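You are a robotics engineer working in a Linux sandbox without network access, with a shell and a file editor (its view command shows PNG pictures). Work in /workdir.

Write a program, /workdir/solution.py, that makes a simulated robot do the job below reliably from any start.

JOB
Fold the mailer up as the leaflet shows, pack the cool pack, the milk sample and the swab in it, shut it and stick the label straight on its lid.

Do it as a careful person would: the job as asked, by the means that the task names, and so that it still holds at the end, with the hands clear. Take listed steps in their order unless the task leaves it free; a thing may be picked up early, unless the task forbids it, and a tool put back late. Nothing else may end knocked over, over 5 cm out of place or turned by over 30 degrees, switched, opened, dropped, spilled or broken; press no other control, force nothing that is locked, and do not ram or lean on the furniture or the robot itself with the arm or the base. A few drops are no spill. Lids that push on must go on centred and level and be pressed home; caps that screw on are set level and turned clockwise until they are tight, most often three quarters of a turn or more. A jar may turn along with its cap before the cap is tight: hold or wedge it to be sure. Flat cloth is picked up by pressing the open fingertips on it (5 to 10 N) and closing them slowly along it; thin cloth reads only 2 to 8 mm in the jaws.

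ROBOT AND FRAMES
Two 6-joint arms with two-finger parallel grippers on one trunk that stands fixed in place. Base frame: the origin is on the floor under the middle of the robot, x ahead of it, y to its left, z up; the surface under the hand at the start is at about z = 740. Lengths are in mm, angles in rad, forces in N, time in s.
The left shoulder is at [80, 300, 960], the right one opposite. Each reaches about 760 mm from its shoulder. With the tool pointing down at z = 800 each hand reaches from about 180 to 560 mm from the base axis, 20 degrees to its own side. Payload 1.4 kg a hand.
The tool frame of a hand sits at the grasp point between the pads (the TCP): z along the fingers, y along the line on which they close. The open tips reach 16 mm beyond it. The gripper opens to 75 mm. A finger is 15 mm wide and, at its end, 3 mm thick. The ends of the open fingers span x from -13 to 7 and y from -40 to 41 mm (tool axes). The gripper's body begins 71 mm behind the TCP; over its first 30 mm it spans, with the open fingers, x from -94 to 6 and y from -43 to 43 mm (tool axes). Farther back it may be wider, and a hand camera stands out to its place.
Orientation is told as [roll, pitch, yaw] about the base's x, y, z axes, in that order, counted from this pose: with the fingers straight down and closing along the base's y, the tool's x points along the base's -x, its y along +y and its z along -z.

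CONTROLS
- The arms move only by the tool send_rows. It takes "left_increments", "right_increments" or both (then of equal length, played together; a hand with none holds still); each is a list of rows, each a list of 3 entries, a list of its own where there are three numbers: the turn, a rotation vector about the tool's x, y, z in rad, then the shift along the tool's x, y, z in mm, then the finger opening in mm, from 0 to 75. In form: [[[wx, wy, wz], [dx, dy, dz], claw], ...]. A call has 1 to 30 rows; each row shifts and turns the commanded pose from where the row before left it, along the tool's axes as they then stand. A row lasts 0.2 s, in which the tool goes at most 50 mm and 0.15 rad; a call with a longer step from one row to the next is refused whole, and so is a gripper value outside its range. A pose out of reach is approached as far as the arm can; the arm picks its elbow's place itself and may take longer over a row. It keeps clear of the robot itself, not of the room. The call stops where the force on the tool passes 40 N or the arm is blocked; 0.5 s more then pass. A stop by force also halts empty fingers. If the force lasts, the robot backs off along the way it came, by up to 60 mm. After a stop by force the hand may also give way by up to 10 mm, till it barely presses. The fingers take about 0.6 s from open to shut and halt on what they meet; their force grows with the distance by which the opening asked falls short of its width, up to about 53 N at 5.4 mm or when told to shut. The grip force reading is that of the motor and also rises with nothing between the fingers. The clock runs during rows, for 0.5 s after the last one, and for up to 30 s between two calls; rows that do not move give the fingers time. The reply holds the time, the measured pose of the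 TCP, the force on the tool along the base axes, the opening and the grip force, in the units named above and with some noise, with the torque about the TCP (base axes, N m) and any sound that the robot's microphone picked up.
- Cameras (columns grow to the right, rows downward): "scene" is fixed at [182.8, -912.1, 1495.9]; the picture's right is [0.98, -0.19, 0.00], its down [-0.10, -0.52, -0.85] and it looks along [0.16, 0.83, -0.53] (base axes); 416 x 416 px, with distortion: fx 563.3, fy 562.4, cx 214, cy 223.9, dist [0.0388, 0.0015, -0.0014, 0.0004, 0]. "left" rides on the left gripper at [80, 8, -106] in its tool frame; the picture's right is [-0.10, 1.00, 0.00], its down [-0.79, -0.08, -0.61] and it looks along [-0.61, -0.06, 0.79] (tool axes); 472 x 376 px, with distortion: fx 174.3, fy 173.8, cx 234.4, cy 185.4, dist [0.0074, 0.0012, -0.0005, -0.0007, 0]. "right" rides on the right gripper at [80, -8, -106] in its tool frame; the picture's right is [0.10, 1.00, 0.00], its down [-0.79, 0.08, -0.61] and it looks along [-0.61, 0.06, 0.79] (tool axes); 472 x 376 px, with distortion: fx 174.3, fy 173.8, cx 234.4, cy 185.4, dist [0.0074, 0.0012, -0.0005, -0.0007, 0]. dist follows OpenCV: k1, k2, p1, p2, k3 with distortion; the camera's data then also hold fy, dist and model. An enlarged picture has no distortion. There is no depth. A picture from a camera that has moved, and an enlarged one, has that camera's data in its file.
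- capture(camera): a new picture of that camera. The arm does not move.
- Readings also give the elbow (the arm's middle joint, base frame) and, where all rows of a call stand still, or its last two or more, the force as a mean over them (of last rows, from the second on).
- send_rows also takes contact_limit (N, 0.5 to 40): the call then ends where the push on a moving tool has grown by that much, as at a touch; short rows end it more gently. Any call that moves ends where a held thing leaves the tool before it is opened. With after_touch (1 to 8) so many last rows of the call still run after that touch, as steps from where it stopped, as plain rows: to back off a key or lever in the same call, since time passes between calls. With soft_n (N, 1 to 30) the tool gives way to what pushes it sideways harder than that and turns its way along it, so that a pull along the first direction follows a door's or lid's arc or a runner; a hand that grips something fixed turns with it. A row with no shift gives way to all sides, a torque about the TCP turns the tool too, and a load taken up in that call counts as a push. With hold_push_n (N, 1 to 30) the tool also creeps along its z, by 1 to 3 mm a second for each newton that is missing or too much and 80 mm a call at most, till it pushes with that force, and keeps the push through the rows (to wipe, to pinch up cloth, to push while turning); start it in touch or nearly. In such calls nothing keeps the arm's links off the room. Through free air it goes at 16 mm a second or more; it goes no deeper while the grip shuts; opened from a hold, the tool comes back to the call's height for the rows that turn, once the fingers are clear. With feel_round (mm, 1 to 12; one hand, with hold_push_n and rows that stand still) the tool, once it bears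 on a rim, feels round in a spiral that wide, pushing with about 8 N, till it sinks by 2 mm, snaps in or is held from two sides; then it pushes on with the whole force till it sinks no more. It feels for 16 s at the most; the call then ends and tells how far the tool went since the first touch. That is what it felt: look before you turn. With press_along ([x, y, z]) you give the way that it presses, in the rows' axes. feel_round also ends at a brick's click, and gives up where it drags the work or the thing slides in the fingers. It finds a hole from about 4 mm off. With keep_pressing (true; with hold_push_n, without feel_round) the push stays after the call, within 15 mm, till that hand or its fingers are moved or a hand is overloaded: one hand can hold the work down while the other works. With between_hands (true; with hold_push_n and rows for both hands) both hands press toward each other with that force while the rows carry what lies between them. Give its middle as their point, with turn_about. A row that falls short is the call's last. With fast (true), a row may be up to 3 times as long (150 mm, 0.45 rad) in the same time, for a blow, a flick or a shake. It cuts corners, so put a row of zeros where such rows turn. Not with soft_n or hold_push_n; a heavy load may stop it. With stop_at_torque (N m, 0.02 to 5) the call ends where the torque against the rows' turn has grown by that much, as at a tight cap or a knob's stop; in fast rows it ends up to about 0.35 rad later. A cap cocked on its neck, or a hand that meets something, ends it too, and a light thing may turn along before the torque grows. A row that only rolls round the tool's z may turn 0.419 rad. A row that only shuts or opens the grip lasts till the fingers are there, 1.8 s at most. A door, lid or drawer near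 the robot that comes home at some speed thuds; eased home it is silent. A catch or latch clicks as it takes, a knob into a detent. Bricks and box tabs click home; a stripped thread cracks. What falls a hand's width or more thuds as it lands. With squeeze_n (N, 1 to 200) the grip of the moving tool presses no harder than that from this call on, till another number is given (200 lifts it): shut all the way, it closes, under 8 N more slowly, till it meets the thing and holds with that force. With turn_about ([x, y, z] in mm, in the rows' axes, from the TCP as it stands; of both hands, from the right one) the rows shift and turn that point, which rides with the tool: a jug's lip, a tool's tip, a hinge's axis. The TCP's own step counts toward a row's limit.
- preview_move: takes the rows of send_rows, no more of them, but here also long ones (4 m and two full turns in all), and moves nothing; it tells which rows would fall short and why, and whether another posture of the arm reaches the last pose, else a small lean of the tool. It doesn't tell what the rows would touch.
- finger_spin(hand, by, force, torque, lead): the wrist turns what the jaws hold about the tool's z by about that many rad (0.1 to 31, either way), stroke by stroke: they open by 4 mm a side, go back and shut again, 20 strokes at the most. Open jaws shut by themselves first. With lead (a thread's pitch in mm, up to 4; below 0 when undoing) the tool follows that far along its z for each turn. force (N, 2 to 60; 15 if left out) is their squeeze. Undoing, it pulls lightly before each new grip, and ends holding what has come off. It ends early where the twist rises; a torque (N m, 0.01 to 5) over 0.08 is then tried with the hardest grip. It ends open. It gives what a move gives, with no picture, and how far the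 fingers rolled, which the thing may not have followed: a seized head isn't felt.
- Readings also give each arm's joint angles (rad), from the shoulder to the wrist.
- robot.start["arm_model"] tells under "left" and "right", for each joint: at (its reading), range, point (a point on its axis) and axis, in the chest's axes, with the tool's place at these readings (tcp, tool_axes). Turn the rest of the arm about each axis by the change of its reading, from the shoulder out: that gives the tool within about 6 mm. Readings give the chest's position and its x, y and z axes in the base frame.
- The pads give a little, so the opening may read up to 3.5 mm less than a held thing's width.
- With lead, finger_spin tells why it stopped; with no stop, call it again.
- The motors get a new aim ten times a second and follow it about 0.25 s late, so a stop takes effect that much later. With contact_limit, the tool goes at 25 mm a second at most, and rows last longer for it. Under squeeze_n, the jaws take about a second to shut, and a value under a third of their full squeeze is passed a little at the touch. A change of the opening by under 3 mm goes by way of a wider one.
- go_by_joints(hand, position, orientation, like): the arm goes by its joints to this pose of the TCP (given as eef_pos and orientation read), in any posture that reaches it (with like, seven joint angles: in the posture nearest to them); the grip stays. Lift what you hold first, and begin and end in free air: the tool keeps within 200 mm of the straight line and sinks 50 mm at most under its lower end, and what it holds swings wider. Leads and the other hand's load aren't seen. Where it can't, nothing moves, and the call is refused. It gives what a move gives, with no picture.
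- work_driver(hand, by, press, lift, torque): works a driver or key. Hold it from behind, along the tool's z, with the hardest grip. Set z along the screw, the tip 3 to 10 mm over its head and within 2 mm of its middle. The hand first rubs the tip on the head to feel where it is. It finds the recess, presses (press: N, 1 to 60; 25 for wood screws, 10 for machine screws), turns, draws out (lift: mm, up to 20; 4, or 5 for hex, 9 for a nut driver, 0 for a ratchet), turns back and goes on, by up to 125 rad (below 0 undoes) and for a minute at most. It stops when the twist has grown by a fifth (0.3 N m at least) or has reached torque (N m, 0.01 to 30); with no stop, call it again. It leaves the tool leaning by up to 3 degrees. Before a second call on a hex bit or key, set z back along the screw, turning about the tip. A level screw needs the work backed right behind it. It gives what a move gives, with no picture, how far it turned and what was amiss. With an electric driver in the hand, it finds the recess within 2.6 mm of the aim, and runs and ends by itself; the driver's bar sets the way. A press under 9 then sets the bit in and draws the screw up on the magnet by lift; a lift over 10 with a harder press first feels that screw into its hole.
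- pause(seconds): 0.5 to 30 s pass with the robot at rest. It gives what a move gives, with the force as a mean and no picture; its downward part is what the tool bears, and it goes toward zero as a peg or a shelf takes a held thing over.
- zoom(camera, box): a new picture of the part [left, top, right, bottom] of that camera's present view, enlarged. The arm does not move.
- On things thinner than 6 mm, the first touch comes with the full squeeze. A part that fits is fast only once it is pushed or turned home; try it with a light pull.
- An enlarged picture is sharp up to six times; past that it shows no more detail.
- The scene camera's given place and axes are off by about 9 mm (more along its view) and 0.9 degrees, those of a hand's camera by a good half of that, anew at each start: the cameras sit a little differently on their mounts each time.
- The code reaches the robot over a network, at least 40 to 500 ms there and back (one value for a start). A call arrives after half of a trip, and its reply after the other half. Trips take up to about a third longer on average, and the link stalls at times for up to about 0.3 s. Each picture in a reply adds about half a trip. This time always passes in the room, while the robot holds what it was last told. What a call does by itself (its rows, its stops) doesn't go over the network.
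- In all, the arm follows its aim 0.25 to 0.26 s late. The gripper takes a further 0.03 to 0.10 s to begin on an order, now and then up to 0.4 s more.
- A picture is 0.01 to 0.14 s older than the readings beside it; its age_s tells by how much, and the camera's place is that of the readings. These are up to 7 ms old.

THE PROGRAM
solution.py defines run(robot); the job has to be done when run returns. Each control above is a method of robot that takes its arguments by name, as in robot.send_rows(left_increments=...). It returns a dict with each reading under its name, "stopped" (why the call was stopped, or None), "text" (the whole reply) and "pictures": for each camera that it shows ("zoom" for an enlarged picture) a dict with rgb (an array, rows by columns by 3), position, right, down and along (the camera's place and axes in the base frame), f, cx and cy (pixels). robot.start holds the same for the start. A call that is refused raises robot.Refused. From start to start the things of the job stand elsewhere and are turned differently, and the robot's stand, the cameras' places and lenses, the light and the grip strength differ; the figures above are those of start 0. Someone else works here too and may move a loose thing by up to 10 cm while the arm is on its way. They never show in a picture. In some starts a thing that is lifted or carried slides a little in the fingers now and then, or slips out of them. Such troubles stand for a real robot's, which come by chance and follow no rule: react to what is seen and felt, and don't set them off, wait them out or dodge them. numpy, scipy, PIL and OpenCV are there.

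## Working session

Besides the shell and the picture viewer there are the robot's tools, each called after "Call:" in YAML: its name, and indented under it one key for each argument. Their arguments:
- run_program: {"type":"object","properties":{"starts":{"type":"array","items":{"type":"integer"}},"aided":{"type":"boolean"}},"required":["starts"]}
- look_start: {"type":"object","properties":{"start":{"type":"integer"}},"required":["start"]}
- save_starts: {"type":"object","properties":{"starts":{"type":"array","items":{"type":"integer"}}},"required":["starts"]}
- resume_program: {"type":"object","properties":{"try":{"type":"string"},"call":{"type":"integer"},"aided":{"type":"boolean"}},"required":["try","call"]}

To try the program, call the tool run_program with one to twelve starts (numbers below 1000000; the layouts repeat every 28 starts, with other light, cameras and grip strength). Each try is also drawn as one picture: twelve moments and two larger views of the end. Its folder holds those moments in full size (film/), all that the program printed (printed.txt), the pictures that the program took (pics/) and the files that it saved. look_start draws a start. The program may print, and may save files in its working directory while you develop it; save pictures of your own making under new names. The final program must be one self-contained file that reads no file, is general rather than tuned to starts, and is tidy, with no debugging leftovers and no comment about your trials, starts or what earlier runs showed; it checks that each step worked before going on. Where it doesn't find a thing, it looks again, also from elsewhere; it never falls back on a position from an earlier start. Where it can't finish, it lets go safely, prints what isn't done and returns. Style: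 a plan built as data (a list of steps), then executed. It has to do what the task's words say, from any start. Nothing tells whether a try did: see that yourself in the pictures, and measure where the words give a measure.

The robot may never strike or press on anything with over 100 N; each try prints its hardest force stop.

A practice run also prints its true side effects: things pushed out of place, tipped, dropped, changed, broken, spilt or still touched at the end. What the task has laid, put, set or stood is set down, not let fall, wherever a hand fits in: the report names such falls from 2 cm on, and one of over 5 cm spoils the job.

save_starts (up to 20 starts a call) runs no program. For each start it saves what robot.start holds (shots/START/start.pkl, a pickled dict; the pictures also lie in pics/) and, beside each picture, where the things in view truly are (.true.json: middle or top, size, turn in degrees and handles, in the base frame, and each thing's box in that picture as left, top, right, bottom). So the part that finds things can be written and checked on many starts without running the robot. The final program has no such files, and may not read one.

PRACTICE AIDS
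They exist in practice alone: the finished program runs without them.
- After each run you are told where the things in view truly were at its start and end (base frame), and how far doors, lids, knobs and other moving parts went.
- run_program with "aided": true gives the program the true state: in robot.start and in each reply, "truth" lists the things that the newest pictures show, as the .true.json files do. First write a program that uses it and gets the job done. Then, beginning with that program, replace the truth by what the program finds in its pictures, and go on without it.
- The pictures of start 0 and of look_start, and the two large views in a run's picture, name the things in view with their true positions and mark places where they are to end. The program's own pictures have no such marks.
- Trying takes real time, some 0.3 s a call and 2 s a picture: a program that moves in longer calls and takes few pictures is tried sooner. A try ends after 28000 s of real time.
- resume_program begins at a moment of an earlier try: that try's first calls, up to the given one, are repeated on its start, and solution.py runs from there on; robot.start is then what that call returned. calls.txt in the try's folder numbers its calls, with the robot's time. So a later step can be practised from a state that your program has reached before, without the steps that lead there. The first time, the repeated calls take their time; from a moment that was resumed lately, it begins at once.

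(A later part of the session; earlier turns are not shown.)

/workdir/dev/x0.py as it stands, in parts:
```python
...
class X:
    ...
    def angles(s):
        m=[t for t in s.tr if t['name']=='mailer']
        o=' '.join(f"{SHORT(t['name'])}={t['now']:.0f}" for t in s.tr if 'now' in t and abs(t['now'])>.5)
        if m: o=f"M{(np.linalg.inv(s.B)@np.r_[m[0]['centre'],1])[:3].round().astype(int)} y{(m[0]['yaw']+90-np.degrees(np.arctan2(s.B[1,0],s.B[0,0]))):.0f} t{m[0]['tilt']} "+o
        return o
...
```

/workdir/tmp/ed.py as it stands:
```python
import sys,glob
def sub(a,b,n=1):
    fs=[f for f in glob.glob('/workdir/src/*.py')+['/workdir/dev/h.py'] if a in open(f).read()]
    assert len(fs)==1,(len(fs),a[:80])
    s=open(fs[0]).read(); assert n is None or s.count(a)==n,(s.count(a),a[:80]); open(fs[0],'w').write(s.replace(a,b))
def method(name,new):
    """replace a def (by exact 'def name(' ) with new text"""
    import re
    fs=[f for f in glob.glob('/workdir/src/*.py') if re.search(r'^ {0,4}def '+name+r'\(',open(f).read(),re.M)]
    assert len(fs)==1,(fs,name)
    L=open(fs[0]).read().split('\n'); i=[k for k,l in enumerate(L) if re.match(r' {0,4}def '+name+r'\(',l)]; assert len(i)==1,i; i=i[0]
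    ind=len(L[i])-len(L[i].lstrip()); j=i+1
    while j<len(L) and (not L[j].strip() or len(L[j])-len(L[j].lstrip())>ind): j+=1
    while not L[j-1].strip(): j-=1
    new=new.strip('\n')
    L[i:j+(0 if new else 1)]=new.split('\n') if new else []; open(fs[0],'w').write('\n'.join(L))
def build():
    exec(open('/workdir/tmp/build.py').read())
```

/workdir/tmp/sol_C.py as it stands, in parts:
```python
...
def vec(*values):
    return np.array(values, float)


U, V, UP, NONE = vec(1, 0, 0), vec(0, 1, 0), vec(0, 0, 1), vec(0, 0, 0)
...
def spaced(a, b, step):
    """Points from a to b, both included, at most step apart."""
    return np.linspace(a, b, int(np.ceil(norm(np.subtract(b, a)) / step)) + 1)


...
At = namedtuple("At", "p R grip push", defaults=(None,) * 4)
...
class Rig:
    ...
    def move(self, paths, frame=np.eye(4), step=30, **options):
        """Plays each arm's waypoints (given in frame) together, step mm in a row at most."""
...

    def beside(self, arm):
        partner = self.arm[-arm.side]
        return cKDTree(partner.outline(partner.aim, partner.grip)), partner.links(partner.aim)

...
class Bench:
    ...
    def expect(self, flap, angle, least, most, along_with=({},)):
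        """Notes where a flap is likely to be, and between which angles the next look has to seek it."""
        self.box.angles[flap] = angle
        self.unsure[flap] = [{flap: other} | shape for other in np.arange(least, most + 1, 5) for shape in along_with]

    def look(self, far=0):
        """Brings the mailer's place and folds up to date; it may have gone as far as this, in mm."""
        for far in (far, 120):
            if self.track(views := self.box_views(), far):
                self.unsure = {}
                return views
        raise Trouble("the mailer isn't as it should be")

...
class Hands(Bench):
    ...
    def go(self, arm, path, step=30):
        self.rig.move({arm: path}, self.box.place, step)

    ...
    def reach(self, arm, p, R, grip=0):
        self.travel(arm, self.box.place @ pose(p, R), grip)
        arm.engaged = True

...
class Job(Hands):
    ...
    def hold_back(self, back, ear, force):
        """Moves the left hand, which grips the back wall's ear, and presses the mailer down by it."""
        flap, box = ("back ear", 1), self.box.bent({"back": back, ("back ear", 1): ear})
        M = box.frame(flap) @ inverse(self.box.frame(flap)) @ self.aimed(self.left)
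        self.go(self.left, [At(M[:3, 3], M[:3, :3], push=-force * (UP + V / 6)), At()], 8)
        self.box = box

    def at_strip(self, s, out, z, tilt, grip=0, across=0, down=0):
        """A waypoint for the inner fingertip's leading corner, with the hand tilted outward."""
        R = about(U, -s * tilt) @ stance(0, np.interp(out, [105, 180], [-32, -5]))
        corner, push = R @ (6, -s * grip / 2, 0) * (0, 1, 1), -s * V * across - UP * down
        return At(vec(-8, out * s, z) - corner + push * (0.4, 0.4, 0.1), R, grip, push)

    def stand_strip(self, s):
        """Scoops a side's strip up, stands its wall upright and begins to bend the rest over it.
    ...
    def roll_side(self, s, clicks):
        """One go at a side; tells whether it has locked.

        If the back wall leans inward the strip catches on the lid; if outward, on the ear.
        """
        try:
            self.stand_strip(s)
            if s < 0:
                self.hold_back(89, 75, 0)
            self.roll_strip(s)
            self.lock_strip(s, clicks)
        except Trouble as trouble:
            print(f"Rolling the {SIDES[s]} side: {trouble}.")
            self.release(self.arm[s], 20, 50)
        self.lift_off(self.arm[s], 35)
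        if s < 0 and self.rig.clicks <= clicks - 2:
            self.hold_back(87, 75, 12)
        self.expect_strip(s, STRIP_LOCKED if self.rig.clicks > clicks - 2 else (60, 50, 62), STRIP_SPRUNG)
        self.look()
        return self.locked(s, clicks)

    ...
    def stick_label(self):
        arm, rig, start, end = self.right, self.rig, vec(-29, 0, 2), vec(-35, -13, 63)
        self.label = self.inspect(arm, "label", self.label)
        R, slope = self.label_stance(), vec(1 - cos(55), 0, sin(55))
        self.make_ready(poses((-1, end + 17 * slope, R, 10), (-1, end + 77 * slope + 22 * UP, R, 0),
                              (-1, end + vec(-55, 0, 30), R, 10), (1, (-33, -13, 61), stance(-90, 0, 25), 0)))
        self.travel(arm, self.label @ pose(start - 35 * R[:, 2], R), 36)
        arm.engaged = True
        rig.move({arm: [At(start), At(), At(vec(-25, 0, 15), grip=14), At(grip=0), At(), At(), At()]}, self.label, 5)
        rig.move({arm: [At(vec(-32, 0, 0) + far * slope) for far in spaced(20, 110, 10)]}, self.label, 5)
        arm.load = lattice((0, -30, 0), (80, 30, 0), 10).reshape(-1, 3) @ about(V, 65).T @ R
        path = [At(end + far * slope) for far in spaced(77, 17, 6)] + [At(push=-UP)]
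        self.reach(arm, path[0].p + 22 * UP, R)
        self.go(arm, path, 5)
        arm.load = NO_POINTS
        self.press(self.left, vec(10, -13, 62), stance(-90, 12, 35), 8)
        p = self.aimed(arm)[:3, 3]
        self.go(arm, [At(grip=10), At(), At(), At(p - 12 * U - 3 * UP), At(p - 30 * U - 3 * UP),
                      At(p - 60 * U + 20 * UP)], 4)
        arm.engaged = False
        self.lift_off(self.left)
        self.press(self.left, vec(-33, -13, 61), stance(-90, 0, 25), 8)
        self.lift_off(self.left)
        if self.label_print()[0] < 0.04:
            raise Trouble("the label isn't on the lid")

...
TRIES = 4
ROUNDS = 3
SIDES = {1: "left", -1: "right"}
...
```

View /workdir/tmp/m.png

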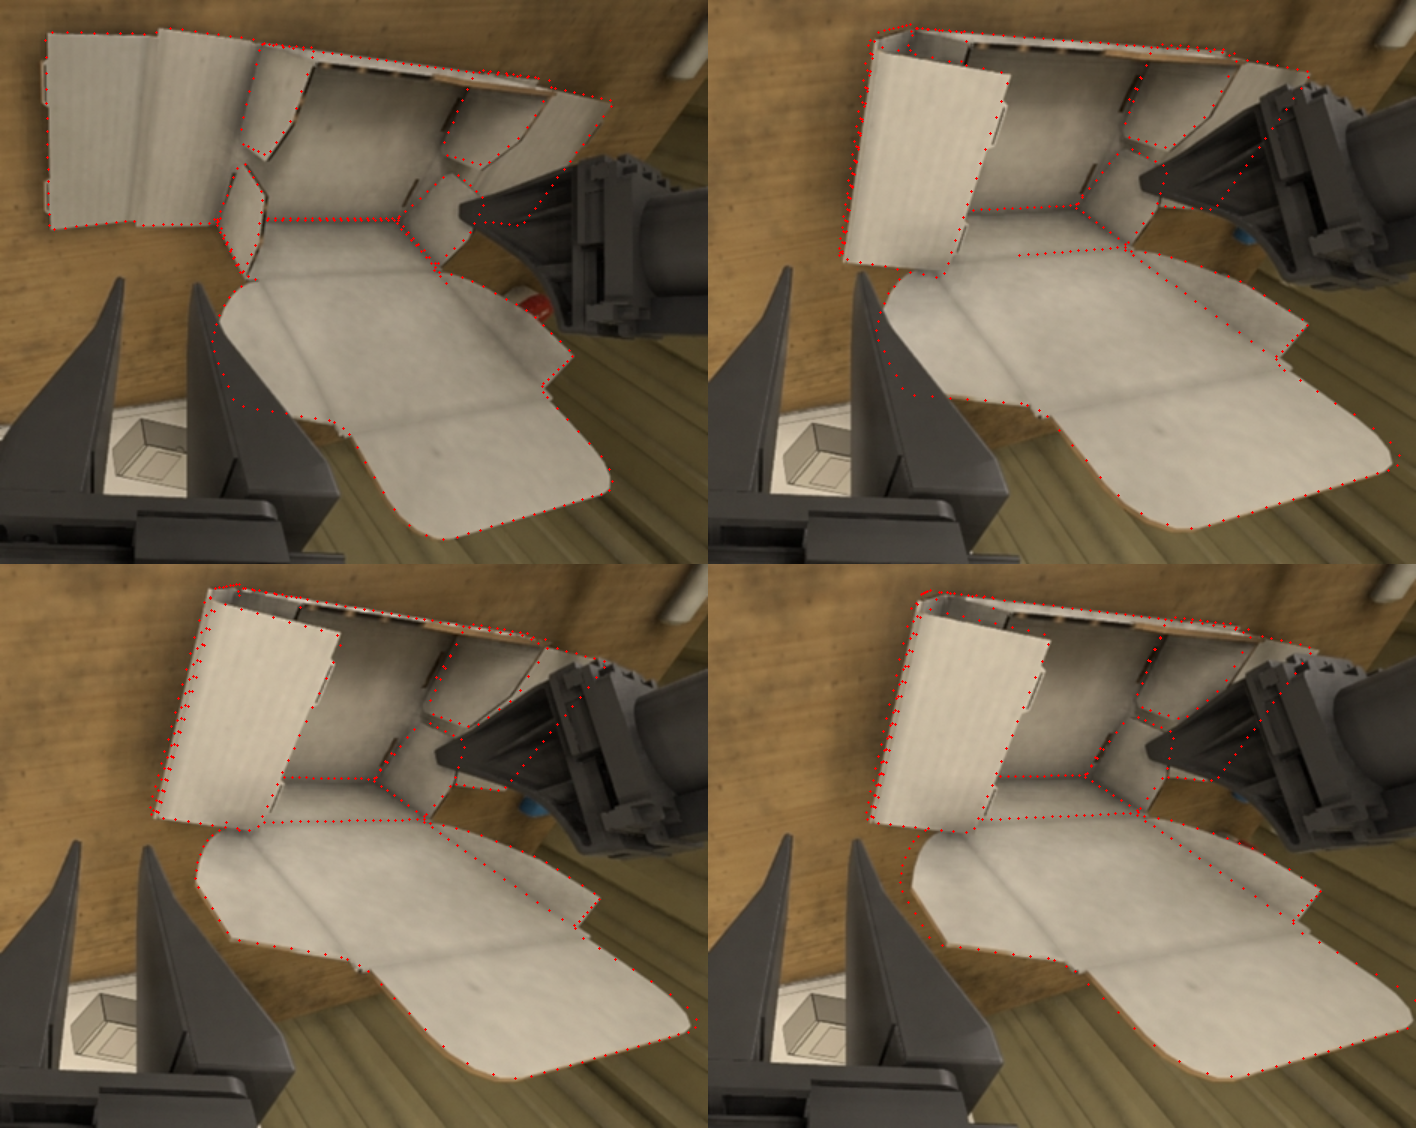

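```bash
cd /workdir/tmp; cat > e.py <<'E'
from ed import *
sub('''    def beside(self, arm):
''','''    def persist(self, arm, path, frame, step):
        """The joints' friction and a light pull may add up to a stop; the hand then makes for the path's end."""
        for rest in (path, path[-1:]):
            with suppress(Trouble):
                return self.move({arm: rest}, frame, step)
        self.move({arm: path[-1:]}, frame, step)

    def beside(self, arm):
''')
sub('''        rig.move({arm: [At(start), At(), At(vec(-25, 0, 15), grip=14), At(grip=0), At(), At(), At()]}, self.label, 5)
        rig.move({arm: [At(vec(-32, 0, 0) + far * slope) for far in spaced(20, 110, 10)]}, self.label, 5)
''','''        rig.persist(arm, [At(start), At(), At(vec(-25, 0, 15), grip=14)] + [At(grip=0)] * 4, self.label, 5)
        rig.persist(arm, [At(vec(-32, 0, 0) + far * slope, R) for far in spaced(20, 110, 10)], self.label, 5)
''')
sub('''        path = [At(end + far * slope) for far in spaced(77, 17, 6)] + [At(push=-UP)]
        self.reach(arm, path[0].p + 22 * UP, R)
        self.go(arm, path, 5)
''','''        path = [At(end + far * slope, R) for far in spaced(77, 17, 6)]
        self.reach(arm, path[0].p + 22 * UP, R)
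        rig.persist(arm, path + [path[-1]._replace(push=-UP)], self.box.place, 5)
''')
sub('''        self.go(arm, [At(grip=10), At(), At(), At(p - 12 * U - 3 * UP), At(p - 30 * U - 3 * UP),
                      At(p - 60 * U + 20 * UP)], 4)
''','''        rig.persist(arm, [At(grip=10), At(), At(), At(p - 12 * U - 3 * UP), At(p - 30 * U - 3 * UP),
                          At(p - 60 * U + 20 * UP, grip=10)], self.box.place, 4)
''')
sub('''    def at_strip(self''','''    def ease_back(self):
        """Lets the back wall out again where it has crept inward; the arm's friction swallows small moves."""
        for _ in range(3):
            if self.box.angles["back"] > 88.5:
                self.hold_back(85, 75, 12)
                self.expect("back", 86, 70, 100)
                self.look()

    def at_strip(self''')
sub('''        try:
            self.stand_strip(s)
''','''        try:
            if s < 0:
                self.ease_back()
            self.stand_strip(s)
''')
sub('ROUNDS = 3','ROUNDS = 5')
build()
E
python e.py; cp ../dev/sol.py sol_D.py; diff sol_C.py sol_D.py; awk 'length>120' sol_D.py; timeout 200 python ready.py 3 | tail -5
```

```text
707a708,714
>     def persist(self, arm, path, frame, step):
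>         """The joints' friction and a light pull may add up to a stop; the hand then makes for the path's end."""
>         for rest in (path, path[-1:]):
>             with suppress(Trouble):
>                 return self.move({arm: rest}, frame, step)
>         self.move({arm: path[-1:]}, frame, step)
> 
1912a1920,1927
>     def ease_back(self):
>         """Lets the back wall out again where it has crept inward; the arm's friction swallows small moves."""
>         for _ in range(3):
>             if self.box.angles["back"] > 88.5:
>                 self.hold_back(85, 75, 12)
>                 self.expect("back", 86, 70, 100)
>                 self.look()
> 
1973a1989,1990
>             if s < 0:
>                 self.ease_back()
2159,2160c2176,2177
<         rig.move({arm: [At(start), At(), At(vec(-25, 0, 15), grip=14), At(grip=0), At(), At(), At()]}, self.label, 5)
<         rig.move({arm: [At(vec(-32, 0, 0) + far * slope) for far in spaced(20, 110, 10)]}, self.label, 5)
---
>         rig.persist(arm, [At(start), At(), At(vec(-25, 0, 15), grip=14)] + [At(grip=0)] * 4, self.label, 5)
>         rig.persist(arm, [At(vec(-32, 0, 0) + far * slope, R) for far in spaced(20, 110, 10)], self.label, 5)
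2162c2179
<         path = [At(end + far * slope) for far in spaced(77, 17, 6)] + [At(push=-UP)]
---
>         path = [At(end + far * slope, R) for far in spaced(77, 17, 6)]
2164c2181
<         self.go(arm, path, 5)
---
>         rig.persist(arm, path + [path[-1]._replace(push=-UP)], self.box.place, 5)
2168,2169c2185,2186
<         self.go(arm, [At(grip=10), At(), At(), At(p - 12 * U - 3 * UP), At(p - 30 * U - 3 * UP),
<                       At(p - 60 * U + 20 * UP)], 4)
---
>         rig.persist(arm, [At(grip=10), At(), At(), At(p - 12 * U - 3 * UP), At(p - 30 * U - 3 * UP),
>                           At(p - 60 * U + 20 * UP, grip=10)], self.box.place, 4)
2208c2225
< ROUNDS = 3
---
> ROUNDS = 5
== 3 e 250 (378,-65,7) DRAW g40 #2C cool g40 #2C swab #2S(390,15,0) #13M(390,15,0) #14M(390,15,0) g9 g4 g4 #22S(380,0,20) #22M(380,0,20) cpu 69
```

```bash
cd /workdir; grep -n ROUNDS tmp/sol_D.py; cp tmp/sol_D.py solution.py
```

```text
2021:                any(self.roll_side(s, clicks) for _ in range(ROUNDS))
2225:ROUNDS = 5
```

Call:
run_program:
  starts: [254,271,281,282,283,286,290,294,299,300,304,307]

```text
start 254: the program ran to its end; ended at 1918 s after 915 calls; force stops 0; side effects: none; picture: runs/110_start254/film.png
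truly, at the start (base frame, mm): mailer middle [290.0, -57.0, 741.0], turned -139.0 degrees; cool pack middle [220.0, 200.0, 750.0], turned 179.0 degrees; mailer inside top [293.0, -60.0, 743.0], turned -139.0 degrees; milk sample middle [226.0, 309.0, 757.0], turned -147.0 degrees; swab middle [348.0, 208.0, 748.0], turned 150.0 degrees; label middle [239.0, -478.0, 815.0], turned -68.0 degrees; mailer left front ear middle [318.0, 84.0, 741.0], turned to -0.0 degrees (shut 90.0, open 0.0); mailer left outer wall middle [382.0, 23.0, 741.0], turned to -0.0 degrees (shut 90.0, open 0.0); mailer left wall top middle [408.0, 45.0, 741.0], turned to 0.0 degrees (shut 90.0, open 0.0); mailer left inner wall middle [433.0, 67.0, 741.0], turned to 0.0 degrees (shut 90.0, open 0.0); mailer front wall middle [232.0, 11.0, 741.0], turned to 0.0 degrees (shut 90.0, open 0.0); mailer back wall middle [349.0, -124.0, 741.0], turned to -0.0 degrees (shut 90.0, open 0.0); mailer right back ear middle [262.0, -198.0, 741.0], turned to 0.0 degrees (shut 90.0, open 0.0); mailer right outer wall middle [198.0, -136.0, 741.0], turned to -0.0 degrees (shut 90.0, open 0.0); mailer lid middle [406.0, -191.0, 741.0], turned to -0.0 degrees (shut 90.0, open 0.0); mailer right lid wing middle [330.0, -258.0, 741.0], turned to 0.0 degrees (shut 90.0, open 0.0)
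truly, at the end (base frame, mm): mailer middle [387.0, -6.0, 741.0], turned -74.0 degrees; mailer inside top [391.0, -5.0, 743.0], turned -74.0 degrees; swab middle [396.0, -33.0, 771.0], turned 155.0 degrees; label middle [391.0, -21.0, 801.0], turned -73.0 degrees; label feeder middle [274.0, -464.0, 777.0], turned -68.0 degrees; mailer left wall top middle [363.0, 78.0, 803.0], turned to 88.7 degrees (shut 90.0, open 0.0); mailer right wall top middle [411.0, -91.0, 802.0], turned to 92.7 degrees (shut 90.0, open 0.0); mailer right front ear middle [377.0, -100.0, 773.0], turned to 89.5 degrees (shut 90.0, open 0.0); mailer left back ear middle [397.0, 88.0, 773.0], turned to 89.5 degrees (shut 90.0, open 0.0); mailer left outer wall middle [362.0, 81.0, 772.0], turned to 89.5 degrees (shut 90.0, open 0.0); mailer left lid wing middle [373.0, 71.0, 777.0], turned to 92.3 degrees (shut 90.0, open 0.0); mailer left inner wall middle [364.0, 74.0, 773.0], turned to 90.6 degrees (shut 90.0, open 0.0); mailer left front ear middle [329.0, 68.0, 773.0], turned to 89.5 degrees (shut 90.0, open 0.0); mailer right outer wall middle [412.0, -94.0, 772.0], turned to 89.5 degrees (shut 90.0, open 0.0); mailer right inner wall middle [410.0, -87.0, 772.0], turned to 86.6 degrees (shut 90.0, open 0.0); mailer right lid wing middle [415.0, -79.0, 777.0], turned to 94.9 degrees (shut 90.0, open 0.0)
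truly, parts that move: mailer left front ear turns from 90 (shut) to 0 (open) degrees: -0 at the start, -51.5 to 151.7 on the way, 89.5 at the end; mailer left outer wall turns from 90 (shut) to 0 (open) degrees: -0 at the start, -0 to 91.2 on the way, 89.5 at the end; mailer left wall top turns from 90 (shut) to 0 (open) degrees: 0 at the start, -1.6 to 94.6 on the way, 88.7 at the end; mailer left inner wall turns from 90 (shut) to 0 (open) degrees: 0 at the start, -0.1 to 98.9 on the way, 90.6 at the end; mailer front wall turns from 90 (shut) to 0 (open) degrees: 0 at the start, 0 to 152.9 on the way, 85.4 at the end; mailer back wall turns from 90 (shut) to 0 (open) degrees: -0 at the start, -0 to 90.3 on the way, 84.8 at the end; mailer right back ear turns from 90 (shut) to 0 (open) degrees: 0 at the start, 0 to 150 on the way, 89.5 at the end; mailer right outer wall turns from 90 (shut) to 0 (open) degrees: -0 at the start, -0 to 90.6 on the way, 89.5 at the end
Trying to lift the left side off the table: the left inner still lies on the table.

start 271: the program ran to its end; ended at 1388 s after 671 calls; force stops 0; side effects: none; picture: runs/110_start271/film.png
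truly, at the start (base frame, mm): mailer middle [331.0, -69.0, 741.0], turned -103.0 degrees; cool pack middle [279.0, 256.0, 750.0], turned 86.0 degrees; mailer inside top [335.0, -70.0, 743.0], turned -103.0 degrees; milk sample middle [408.0, 240.0, 757.0], turned -34.0 degrees; swab middle [545.0, 205.0, 748.0], turned 131.0 degrees; label middle [421.0, -390.0, 815.0], turned -106.0 degrees; mailer left inner wall middle [373.0, 115.0, 741.0], turned to 0.0 degrees (shut 90.0, open 0.0); mailer left wall top middle [366.0, 82.0, 741.0], turned to 0.0 degrees (shut 90.0, open 0.0); mailer right outer wall middle [304.0, -188.0, 741.0], turned to -0.0 degrees (shut 90.0, open 0.0); mailer left outer wall middle [358.0, 49.0, 741.0], turned to -0.0 degrees (shut 90.0, open 0.0); mailer right wall top middle [297.0, -221.0, 741.0], turned to 0.0 degrees (shut 90.0, open 0.0); mailer right front ear middle [220.0, -160.0, 741.0], turned to -0.0 degrees (shut 90.0, open 0.0); mailer left front ear middle [271.0, 61.0, 741.0], turned to -0.0 degrees (shut 90.0, open 0.0); mailer front wall middle [244.0, -49.0, 741.0], turned to 0.0 degrees (shut 90.0, open 0.0); mailer right back ear middle [392.0, -200.0, 741.0], turned to 0.0 degrees (shut 90.0, open 0.0); mailer right inner wall middle [289.0, -253.0, 741.0], turned to 0.0 degrees (shut 90.0, open 0.0)
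truly, at the end (base frame, mm): mailer middle [345.0, 4.0, 741.0], turned -90.0 degrees; cool pack middle [351.0, -22.0, 753.0], turned 0.0 degrees; mailer inside top [349.0, 4.0, 743.0], turned -90.0 degrees; swab middle [343.0, -12.0, 771.0], turned 139.0 degrees; label middle [346.0, -9.0, 801.0], turned -90.0 degrees; label feeder middle [458.0, -400.0, 777.0], turned -106.0 degrees; mailer left wall top middle [345.0, 92.0, 803.0], turned to 88.7 degrees (shut 90.0, open 0.0); mailer right wall top middle [344.0, -83.0, 802.0], turned to 91.3 degrees (shut 90.0, open 0.0); mailer left outer wall middle [345.0, 95.0, 772.0], turned to 89.5 degrees (shut 90.0, open 0.0); mailer left front ear middle [310.0, 92.0, 773.0], turned to 89.5 degrees (shut 90.0, open 0.0); mailer left inner wall middle [345.0, 88.0, 773.0], turned to 90.6 degrees (shut 90.0, open 0.0); mailer left lid wing middle [352.0, 84.0, 777.0], turned to 90.9 degrees (shut 90.0, open 0.0); mailer left back ear middle [381.0, 92.0, 773.0], turned to 89.5 degrees (shut 90.0, open 0.0); mailer right outer wall middle [344.0, -87.0, 772.0], turned to 89.5 degrees (shut 90.0, open 0.0); mailer right front ear middle [309.0, -83.0, 773.0], turned to 89.5 degrees (shut 90.0, open 0.0); mailer right inner wall middle [344.0, -80.0, 772.0], turned to 88.0 degrees (shut 90.0, open 0.0)
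truly, parts that move: mailer left inner wall turns from 90 (shut) to 0 (open) degrees: 0 at the start, 0 to 99.9 on the way, 90.6 at the end; mailer left wall top turns from 90 (shut) to 0 (open) degrees: 0 at the start, -1.6 to 92.3 on the way, 88.7 at the end; mailer right outer wall turns from 90 (shut) to 0 (open) degrees: -0 at the start, -0 to 90.5 on the way, 89.5 at the end; mailer left outer wall turns from 90 (shut) to 0 (open) degrees: -0 at the start, -0 to 90.6 on the way, 89.5 at the end; mailer right wall top turns from 90 (shut) to 0 (open) degrees: 0 at the start, -0.5 to 99.7 on the way, 91.3 at the end; mailer right front ear turns from 90 (shut) to 0 (open) degrees: -0 at the start, -41.2 to 155.2 on the way, 89.5 at the end; mailer left front ear turns from 90 (shut) to 0 (open) degrees: -0 at the start, -41.2 to 149.5 on the way, 89.5 at the end; mailer front wall turns from 90 (shut) to 0 (open) degrees: 0 at the start, 0 to 150.1 on the way, 85.3 at the end

start 281: the program ran to its end; ended at 1338 s after 757 calls; force stops 1, the hardest at 40 N; side effects: none; picture: runs/110_start281/film.png
truly, at the start (base frame, mm): mailer middle [327.0, -90.0, 741.0], turned -94.0 degrees; cool pack middle [417.0, 232.0, 750.0], turned -113.0 degrees; mailer inside top [331.0, -90.0, 743.0], turned -94.0 degrees; milk sample middle [509.0, 301.0, 757.0], turned -104.0 degrees; swab middle [538.0, 145.0, 748.0], turned 26.0 degrees; label middle [498.0, -356.0, 815.0], turned -96.0 degrees; mailer left inner wall middle [341.0, 98.0, 741.0], turned to 0.0 degrees (shut 90.0, open 0.0); mailer left wall top middle [339.0, 65.0, 741.0], turned to 0.0 degrees (shut 90.0, open 0.0); mailer right outer wall middle [318.0, -211.0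, 741.0], turned to -0.0 degrees (shut 90.0, open 0.0); mailer left outer wall middle [336.0, 31.0, 741.0], turned to -0.0 degrees (shut 90.0, open 0.0); mailer front wall middle [238.0, -83.0, 741.0], turned to 0.0 degrees (shut 90.0, open 0.0); mailer right front ear middle [230.0, -196.0, 741.0], turned to -0.0 degrees (shut 90.0, open 0.0); mailer right wall top middle [315.0, -245.0, 741.0], turned to 0.0 degrees (shut 90.0, open 0.0); mailer left front ear middle [248.0, 30.0, 741.0], turned to -0.0 degrees (shut 90.0, open 0.0); mailer back wall middle [416.0, -97.0, 741.0], turned to -0.0 degrees (shut 90.0, open 0.0); mailer right back ear middle [406.0, -210.0, 741.0], turned to 0.0 degrees (shut 90.0, open 0.0)
truly, at the end (base frame, mm): mailer middle [372.0, 27.0, 741.0], turned -92.0 degrees; cool pack middle [369.0, -3.0, 753.0], turned 178.0 degrees; mailer inside top [376.0, 27.0, 743.0], turned -92.0 degrees; milk sample middle [366.0, 66.0, 760.0], turned 42.0 degrees; swab middle [368.0, 9.0, 771.0], turned -44.0 degrees; label middle [371.0, 13.0, 801.0], turned -92.0 degrees; mailer left wall top middle [374.0, 115.0, 803.0], turned to 86.8 degrees (shut 90.0, open 0.0); mailer left front ear middle [339.0, 116.0, 773.0], turned to 89.5 degrees (shut 90.0, open 0.0); mailer left outer wall middle [374.0, 118.0, 772.0], turned to 89.5 degrees (shut 90.0, open 0.0); mailer left inner wall middle [374.0, 111.0, 773.0], turned to 92.5 degrees (shut 90.0, open 0.0); mailer left lid wing middle [381.0, 106.0, 777.0], turned to 91.8 degrees (shut 90.0, open 0.0); mailer left back ear middle [410.0, 114.0, 773.0], turned to 89.5 degrees (shut 90.0, open 0.0); label feeder middle [536.0, -359.0, 777.0], turned -96.0 degrees; mailer right wall top middle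 [369.0, -60.0, 802.0], turned to 92.8 degrees (shut 90.0, open 0.0); mailer right outer wall middle [369.0, -64.0, 772.0], turned to 89.5 degrees (shut 90.0, open 0.0); mailer right front ear middle [334.0, -59.0, 773.0], turned to 89.5 degrees (shut 90.0, open 0.0)
truly, parts that move: mailer left inner wall turns from 90 (shut) to 0 (open) degrees: 0 at the start, -0.1 to 100.4 on the way, 92.5 at the end; mailer left wall top turns from 90 (shut) to 0 (open) degrees: 0 at the start, 0 to 95.5 on the way, 86.8 at the end; mailer right outer wall turns from 90 (shut) to 0 (open) degrees: -0 at the start, -0 to 90.5 on the way, 89.5 at the end; mailer left outer wall turns from 90 (shut) to 0 (open) degrees: -0 at the start, -0 to 91.2 on the way, 89.5 at the end; mailer front wall turns from 90 (shut) to 0 (open) degrees: 0 at the start, 0 to 153.9 on the way, 85.2 at the end; mailer right front ear turns from 90 (shut) to 0 (open) degrees: -0 at the start, -54.6 to 150.8 on the way, 89.5 at the end; mailer right wall top turns from 90 (shut) to 0 (open) degrees: 0 at the start, 0 to 99.6 on the way, 92.8 at the end; mailer left front ear turns from 90 (shut) to 0 (open) degrees: -0 at the start, -54.6 to 151.2 on the way, 89.5 at the end
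Trying to lift the left back ear: a move ended early (stopped in row 6 (right hand): the force on the tool passed its limit at 40 N (the readings are from after the stop); the commanded pose is now the measured one).

start 282: the program ran to its end; ended at 1466 s after 765 calls; force stops 1, the hardest at 40 N; side effects: none; picture: runs/110_start282/film.png
truly, at the start (base frame, mm): mailer middle [290.0, -57.0, 741.0], turned -139.0 degrees; cool pack middle [220.0, 200.0, 750.0], turned 179.0 degrees; mailer inside top [293.0, -60.0, 743.0], turned -139.0 degrees; milk sample middle [226.0, 309.0, 757.0], turned -147.0 degrees; swab middle [348.0, 208.0, 748.0], turned 150.0 degrees; label middle [239.0, -478.0, 815.0], turned -68.0 degrees; mailer back wall middle [349.0, -124.0, 741.0], turned to -0.0 degrees (shut 90.0, open 0.0); mailer left front ear middle [318.0, 84.0, 741.0], turned to -0.0 degrees (shut 90.0, open 0.0); mailer right back ear middle [262.0, -198.0, 741.0], turned to 0.0 degrees (shut 90.0, open 0.0); mailer right outer wall middle [198.0, -136.0, 741.0], turned to -0.0 degrees (shut 90.0, open 0.0); mailer lid middle [406.0, -191.0, 741.0], turned to -0.0 degrees (shut 90.0, open 0.0); mailer left wall top middle [408.0, 45.0, 741.0], turned to 0.0 degrees (shut 90.0, open 0.0); mailer left outer wall middle [382.0, 23.0, 741.0], turned to -0.0 degrees (shut 90.0, open 0.0); mailer right lid wing middle [330.0, -258.0, 741.0], turned to 0.0 degrees (shut 90.0, open 0.0); mailer left inner wall middle [433.0, 67.0, 741.0], turned to 0.0 degrees (shut 90.0, open 0.0); mailer right wall top middle [173.0, -158.0, 741.0], turned to 0.0 degrees (shut 90.0, open 0.0)
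truly, at the end (base frame, mm): mailer middle [384.0, -7.0, 741.0], turned -72.0 degrees; mailer inside top [388.0, -5.0, 743.0], turned -72.0 degrees; swab middle [390.0, -22.0, 771.0], turned 155.0 degrees; label middle [394.0, -18.0, 802.0], turned -71.0 degrees; label feeder middle [274.0, -464.0, 777.0], turned -68.0 degrees; mailer left wall top middle [356.0, 77.0, 802.0], turned to 91.5 degrees (shut 90.0, open 0.0); mailer right wall top middle [412.0, -90.0, 802.0], turned to 92.4 degrees (shut 90.0, open 0.0); mailer right front ear middle [378.0, -101.0, 773.0], turned to 89.5 degrees (shut 90.0, open 0.0); mailer left back ear middle [390.0, 88.0, 773.0], turned to 89.5 degrees (shut 90.0, open 0.0); mailer left outer wall middle [355.0, 80.0, 772.0], turned to 89.5 degrees (shut 90.0, open 0.0); mailer left lid wing middle [366.0, 70.0, 777.0], turned to 92.4 degrees (shut 90.0, open 0.0); mailer left inner wall middle [358.0, 73.0, 772.0], turned to 87.8 degrees (shut 90.0, open 0.0); mailer right outer wall middle [413.0, -93.0, 772.0], turned to 89.5 degrees (shut 90.0, open 0.0); mailer right inner wall middle [411.0, -86.0, 772.0], turned to 86.9 degrees (shut 90.0, open 0.0); mailer left front ear middle [323.0, 66.0, 773.0], turned to 89.5 degrees (shut 90.0, open 0.0); mailer right lid wing middle [415.0, -78.0, 777.0], turned to 95.0 degrees (shut 90.0, open 0.0)
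truly, parts that move: mailer back wall turns from 90 (shut) to 0 (open) degrees: -0 at the start, -0 to 89.2 on the way, 84.7 at the end; mailer left front ear turns from 90 (shut) to 0 (open) degrees: -0 at the start, -29.4 to 149.6 on the way, 89.5 at the end; mailer right back ear turns from 90 (shut) to 0 (open) degrees: 0 at the start, 0 to 153 on the way, 89.5 at the end; mailer right outer wall turns from 90 (shut) to 0 (open) degrees: -0 at the start, -0 to 91.2 on the way, 89.5 at the end; mailer lid turns from 90 (shut) to 0 (open) degrees: -0 at the start, -2.4 to 97.7 on the way, 97.6 at the end; mailer left wall top turns from 90 (shut) to 0 (open) degrees: 0 at the start, 0 to 95 on the way, 91.5 at the end; mailer left outer wall turns from 90 (shut) to 0 (open) degrees: -0 at the start, -0 to 90.8 on the way, 89.5 at the end; mailer right lid wing turns from 90 (shut) to 0 (open) degrees: 0 at the start, -6.3 to 161.1 on the way, 95 at the end

start 283: the program ran to its end; ended at 19 s after 24 calls; force stops 0; side effects: none; picture: runs/110_start283/film.png
truly, at the start (base frame, mm): mailer middle [379.0, -66.0, 741.0], turned -82.0 degrees; cool pack middle [646.0, 135.0, 750.0], turned 62.0 degrees; mailer inside top [383.0, -65.0, 743.0], turned -82.0 degrees; milk sample middle [523.0, 244.0, 757.0], turned 78.0 degrees; swab middle [424.0, 240.0, 748.0], turned 92.0 degrees; label middle [467.0, -400.0, 815.0], turned -55.0 degrees; mailer right front ear middle [306.0, -190.0, 741.0], turned to -0.0 degrees (shut 90.0, open 0.0); mailer front wall middle [291.0, -77.0, 741.0], turned to 0.0 degrees (shut 90.0, open 0.0); mailer right outer wall middle [395.0, -186.0, 741.0], turned to -0.0 degrees (shut 90.0, open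 0.0); mailer right wall top middle [399.0, -220.0, 741.0], turned to 0.0 degrees (shut 90.0, open 0.0); mailer right inner wall middle [404.0, -253.0, 741.0], turned to 0.0 degrees (shut 90.0, open 0.0); mailer left front ear middle [277.0, 35.0, 741.0], turned to -0.0 degrees (shut 90.0, open 0.0); mailer right back ear middle [481.0, -167.0, 741.0], turned to 0.0 degrees (shut 90.0, open 0.0); mailer back wall middle [468.0, -54.0, 741.0], turned to -0.0 degrees (shut 90.0, open 0.0); mailer left inner wall middle [354.0, 121.0, 741.0], turned to 0.0 degrees (shut 90.0, open 0.0); mailer left outer wall middle [363.0, 55.0, 741.0], turned to -0.0 degrees (shut 90.0, open 0.0)
truly, at the end (base frame, mm): mailer middle [379.0, -66.0, 741.0], turned -82.0 degrees; cool pack middle [646.0, 135.0, 750.0], turned 62.0 degrees; mailer inside top [383.0, -65.0, 743.0], turned -82.0 degrees; milk sample middle [523.0, 244.0, 757.0], turned 78.0 degrees; swab middle [424.0, 240.0, 748.0], turned 92.0 degrees; label middle [467.0, -400.0, 815.0], turned -55.0 degrees; mailer right inner wall middle [404.0, -253.0, 741.0], turned to 0.0 degrees (shut 90.0, open 0.0); mailer right wall top middle [399.0, -220.0, 741.0], turned to 0.0 degrees (shut 90.0, open 0.0); mailer right front ear middle [306.0, -190.0, 741.0], turned to -0.0 degrees (shut 90.0, open 0.0); mailer right outer wall middle [395.0, -186.0, 741.0], turned to -0.0 degrees (shut 90.0, open 0.0); label feeder middle [498.0, -378.0, 777.0], turned -55.0 degrees; mailer left inner wall middle [354.0, 121.0, 741.0], turned to 0.0 degrees (shut 90.0, open 0.0); mailer right back ear middle [481.0, -167.0, 741.0], turned to 0.0 degrees (shut 90.0, open 0.0); mailer left wall top middle [359.0, 88.0, 741.0], turned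 to 0.0 degrees (shut 90.0, open 0.0); mailer front wall middle [291.0, -77.0, 741.0], turned to 0.0 degrees (shut 90.0, open 0.0); mailer left outer wall middle [363.0, 55.0, 741.0], turned to -0.0 degrees (shut 90.0, open 0.0)
truly, parts that move: mailer right front ear turns from 90 (shut) to 0 (open) degrees: -0 at the start, -0 to -0 on the way, -0 at the end; mailer front wall turns from 90 (shut) to 0 (open) degrees: 0 at the start, 0 to 0 on the way, 0 at the end; mailer right outer wall turns from 90 (shut) to 0 (open) degrees: -0 at the start, -0 to -0 on the way, -0 at the end; mailer right wall top turns from 90 (shut) to 0 (open) degrees: 0 at the start, 0 to 0 on the way, 0 at the end; mailer right inner wall turns from 90 (shut) to 0 (open) degrees: 0 at the start, 0 to 0 on the way, 0 at the end; mailer left front ear turns from 90 (shut) to 0 (open) degrees: -0 at the start, -0 to -0 on the way, -0 at the end; mailer right back ear turns from 90 (shut) to 0 (open) degrees: 0 at the start, 0 to 0 on the way, 0 at the end; mailer back wall turns from 90 (shut) to 0 (open) degrees: -0 at the start, -0 to -0 on the way, -0 at the end
Trying to measure the arms against the blank: the left camera has seen too little of the blank.
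Trying to measure the arms against the blank: the left camera has seen too little of the blank.
Trying to measure the arms against the blank: the left camera has seen too little of the blank.
Trying to measure the arms against the blank: the left camera has seen too little of the blank.
Not done: measure the arms against the blank; find the things on the table; lift the front wall off the table; fold the front wall up; fold the left front ear in; fold the right front ear in; stand the front wall upright; lift the left back ear; fold the left back ear; lift the right back ear; fold the right back ear; lift the left side off the table; lift the right side off the table; raise the back wall and roll the right side over its ears; roll the left side over its ears; pack the cool pack; pack the milk sample; pack the swab; fold the lid's left wing; fold the lid's right wing; fold the tuck flap; shut the lid; stick the label on the lid; make sure that the label lies straight.

start 286: the program ran to its end; ended at 1339 s after 643 calls; force stops 0; side effects: none; picture: runs/110_start286/film.png
truly, at the start (base frame, mm): mailer middle [362.0, -112.0, 741.0], turned -96.0 degrees; cool pack middle [634.0, 198.0, 750.0], turned -19.0 degrees; mailer inside top [366.0, -112.0, 743.0], turned -96.0 degrees; milk sample middle [412.0, 162.0, 757.0], turned -158.0 degrees; swab middle [519.0, 92.0, 748.0], turned 176.0 degrees; label middle [374.0, -502.0, 815.0], turned -61.0 degrees; mailer right outer wall middle [350.0, -232.0, 741.0], turned to -0.0 degrees (shut 90.0, open 0.0); mailer left inner wall middle [380.0, 76.0, 741.0], turned to 0.0 degrees (shut 90.0, open 0.0); mailer left wall top middle [377.0, 43.0, 741.0], turned to 0.0 degrees (shut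 90.0, open 0.0); mailer right wall top middle [347.0, -266.0, 741.0], turned to 0.0 degrees (shut 90.0, open 0.0); mailer right front ear middle [263.0, -216.0, 741.0], turned to -0.0 degrees (shut 90.0, open 0.0); mailer left front ear middle [285.0, 10.0, 741.0], turned to -0.0 degrees (shut 90.0, open 0.0); mailer left outer wall middle [374.0, 9.0, 741.0], turned to -0.0 degrees (shut 90.0, open 0.0); mailer right inner wall middle [343.0, -299.0, 741.0], turned to 0.0 degrees (shut 90.0, open 0.0); mailer right back ear middle [438.0, -233.0, 741.0], turned to 0.0 degrees (shut 90.0, open 0.0); mailer front wall middle [273.0, -103.0, 741.0], turned to 0.0 degrees (shut 90.0, open 0.0)
truly, at the end (base frame, mm): mailer middle [383.0, -4.0, 741.0], turned -71.0 degrees; cool pack middle [387.0, -30.0, 753.0], turned 17.0 degrees; mailer inside top [387.0, -2.0, 743.0], turned -71.0 degrees; milk sample middle [364.0, 33.0, 760.0], turned -140.0 degrees; swab middle [388.0, -23.0, 771.0], turned 156.0 degrees; label middle [387.0, -16.0, 801.0], turned -71.0 degrees; mailer left wall top middle [354.0, 79.0, 803.0], turned to 85.3 degrees (shut 90.0, open 0.0); label feeder middle [407.0, -484.0, 777.0], turned -61.0 degrees; mailer right wall top middle [411.0, -87.0, 802.0], turned to 93.1 degrees (shut 90.0, open 0.0); mailer right front ear middle [378.0, -98.0, 773.0], turned to 89.5 degrees (shut 90.0, open 0.0); mailer left back ear middle [388.0, 91.0, 773.0], turned to 89.5 degrees (shut 90.0, open 0.0); mailer left outer wall middle [353.0, 82.0, 772.0], turned to 89.5 degrees (shut 90.0, open 0.0); mailer left inner wall middle [356.0, 76.0, 773.0], turned to 94.0 degrees (shut 90.0, open 0.0); mailer left lid wing middle [364.0, 73.0, 777.0], turned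 to 92.4 degrees (shut 90.0, open 0.0); mailer left front ear middle [321.0, 68.0, 773.0], turned to 89.5 degrees (shut 90.0, open 0.0); mailer right outer wall middle [412.0, -90.0, 772.0], turned to 89.5 degrees (shut 90.0, open 0.0)
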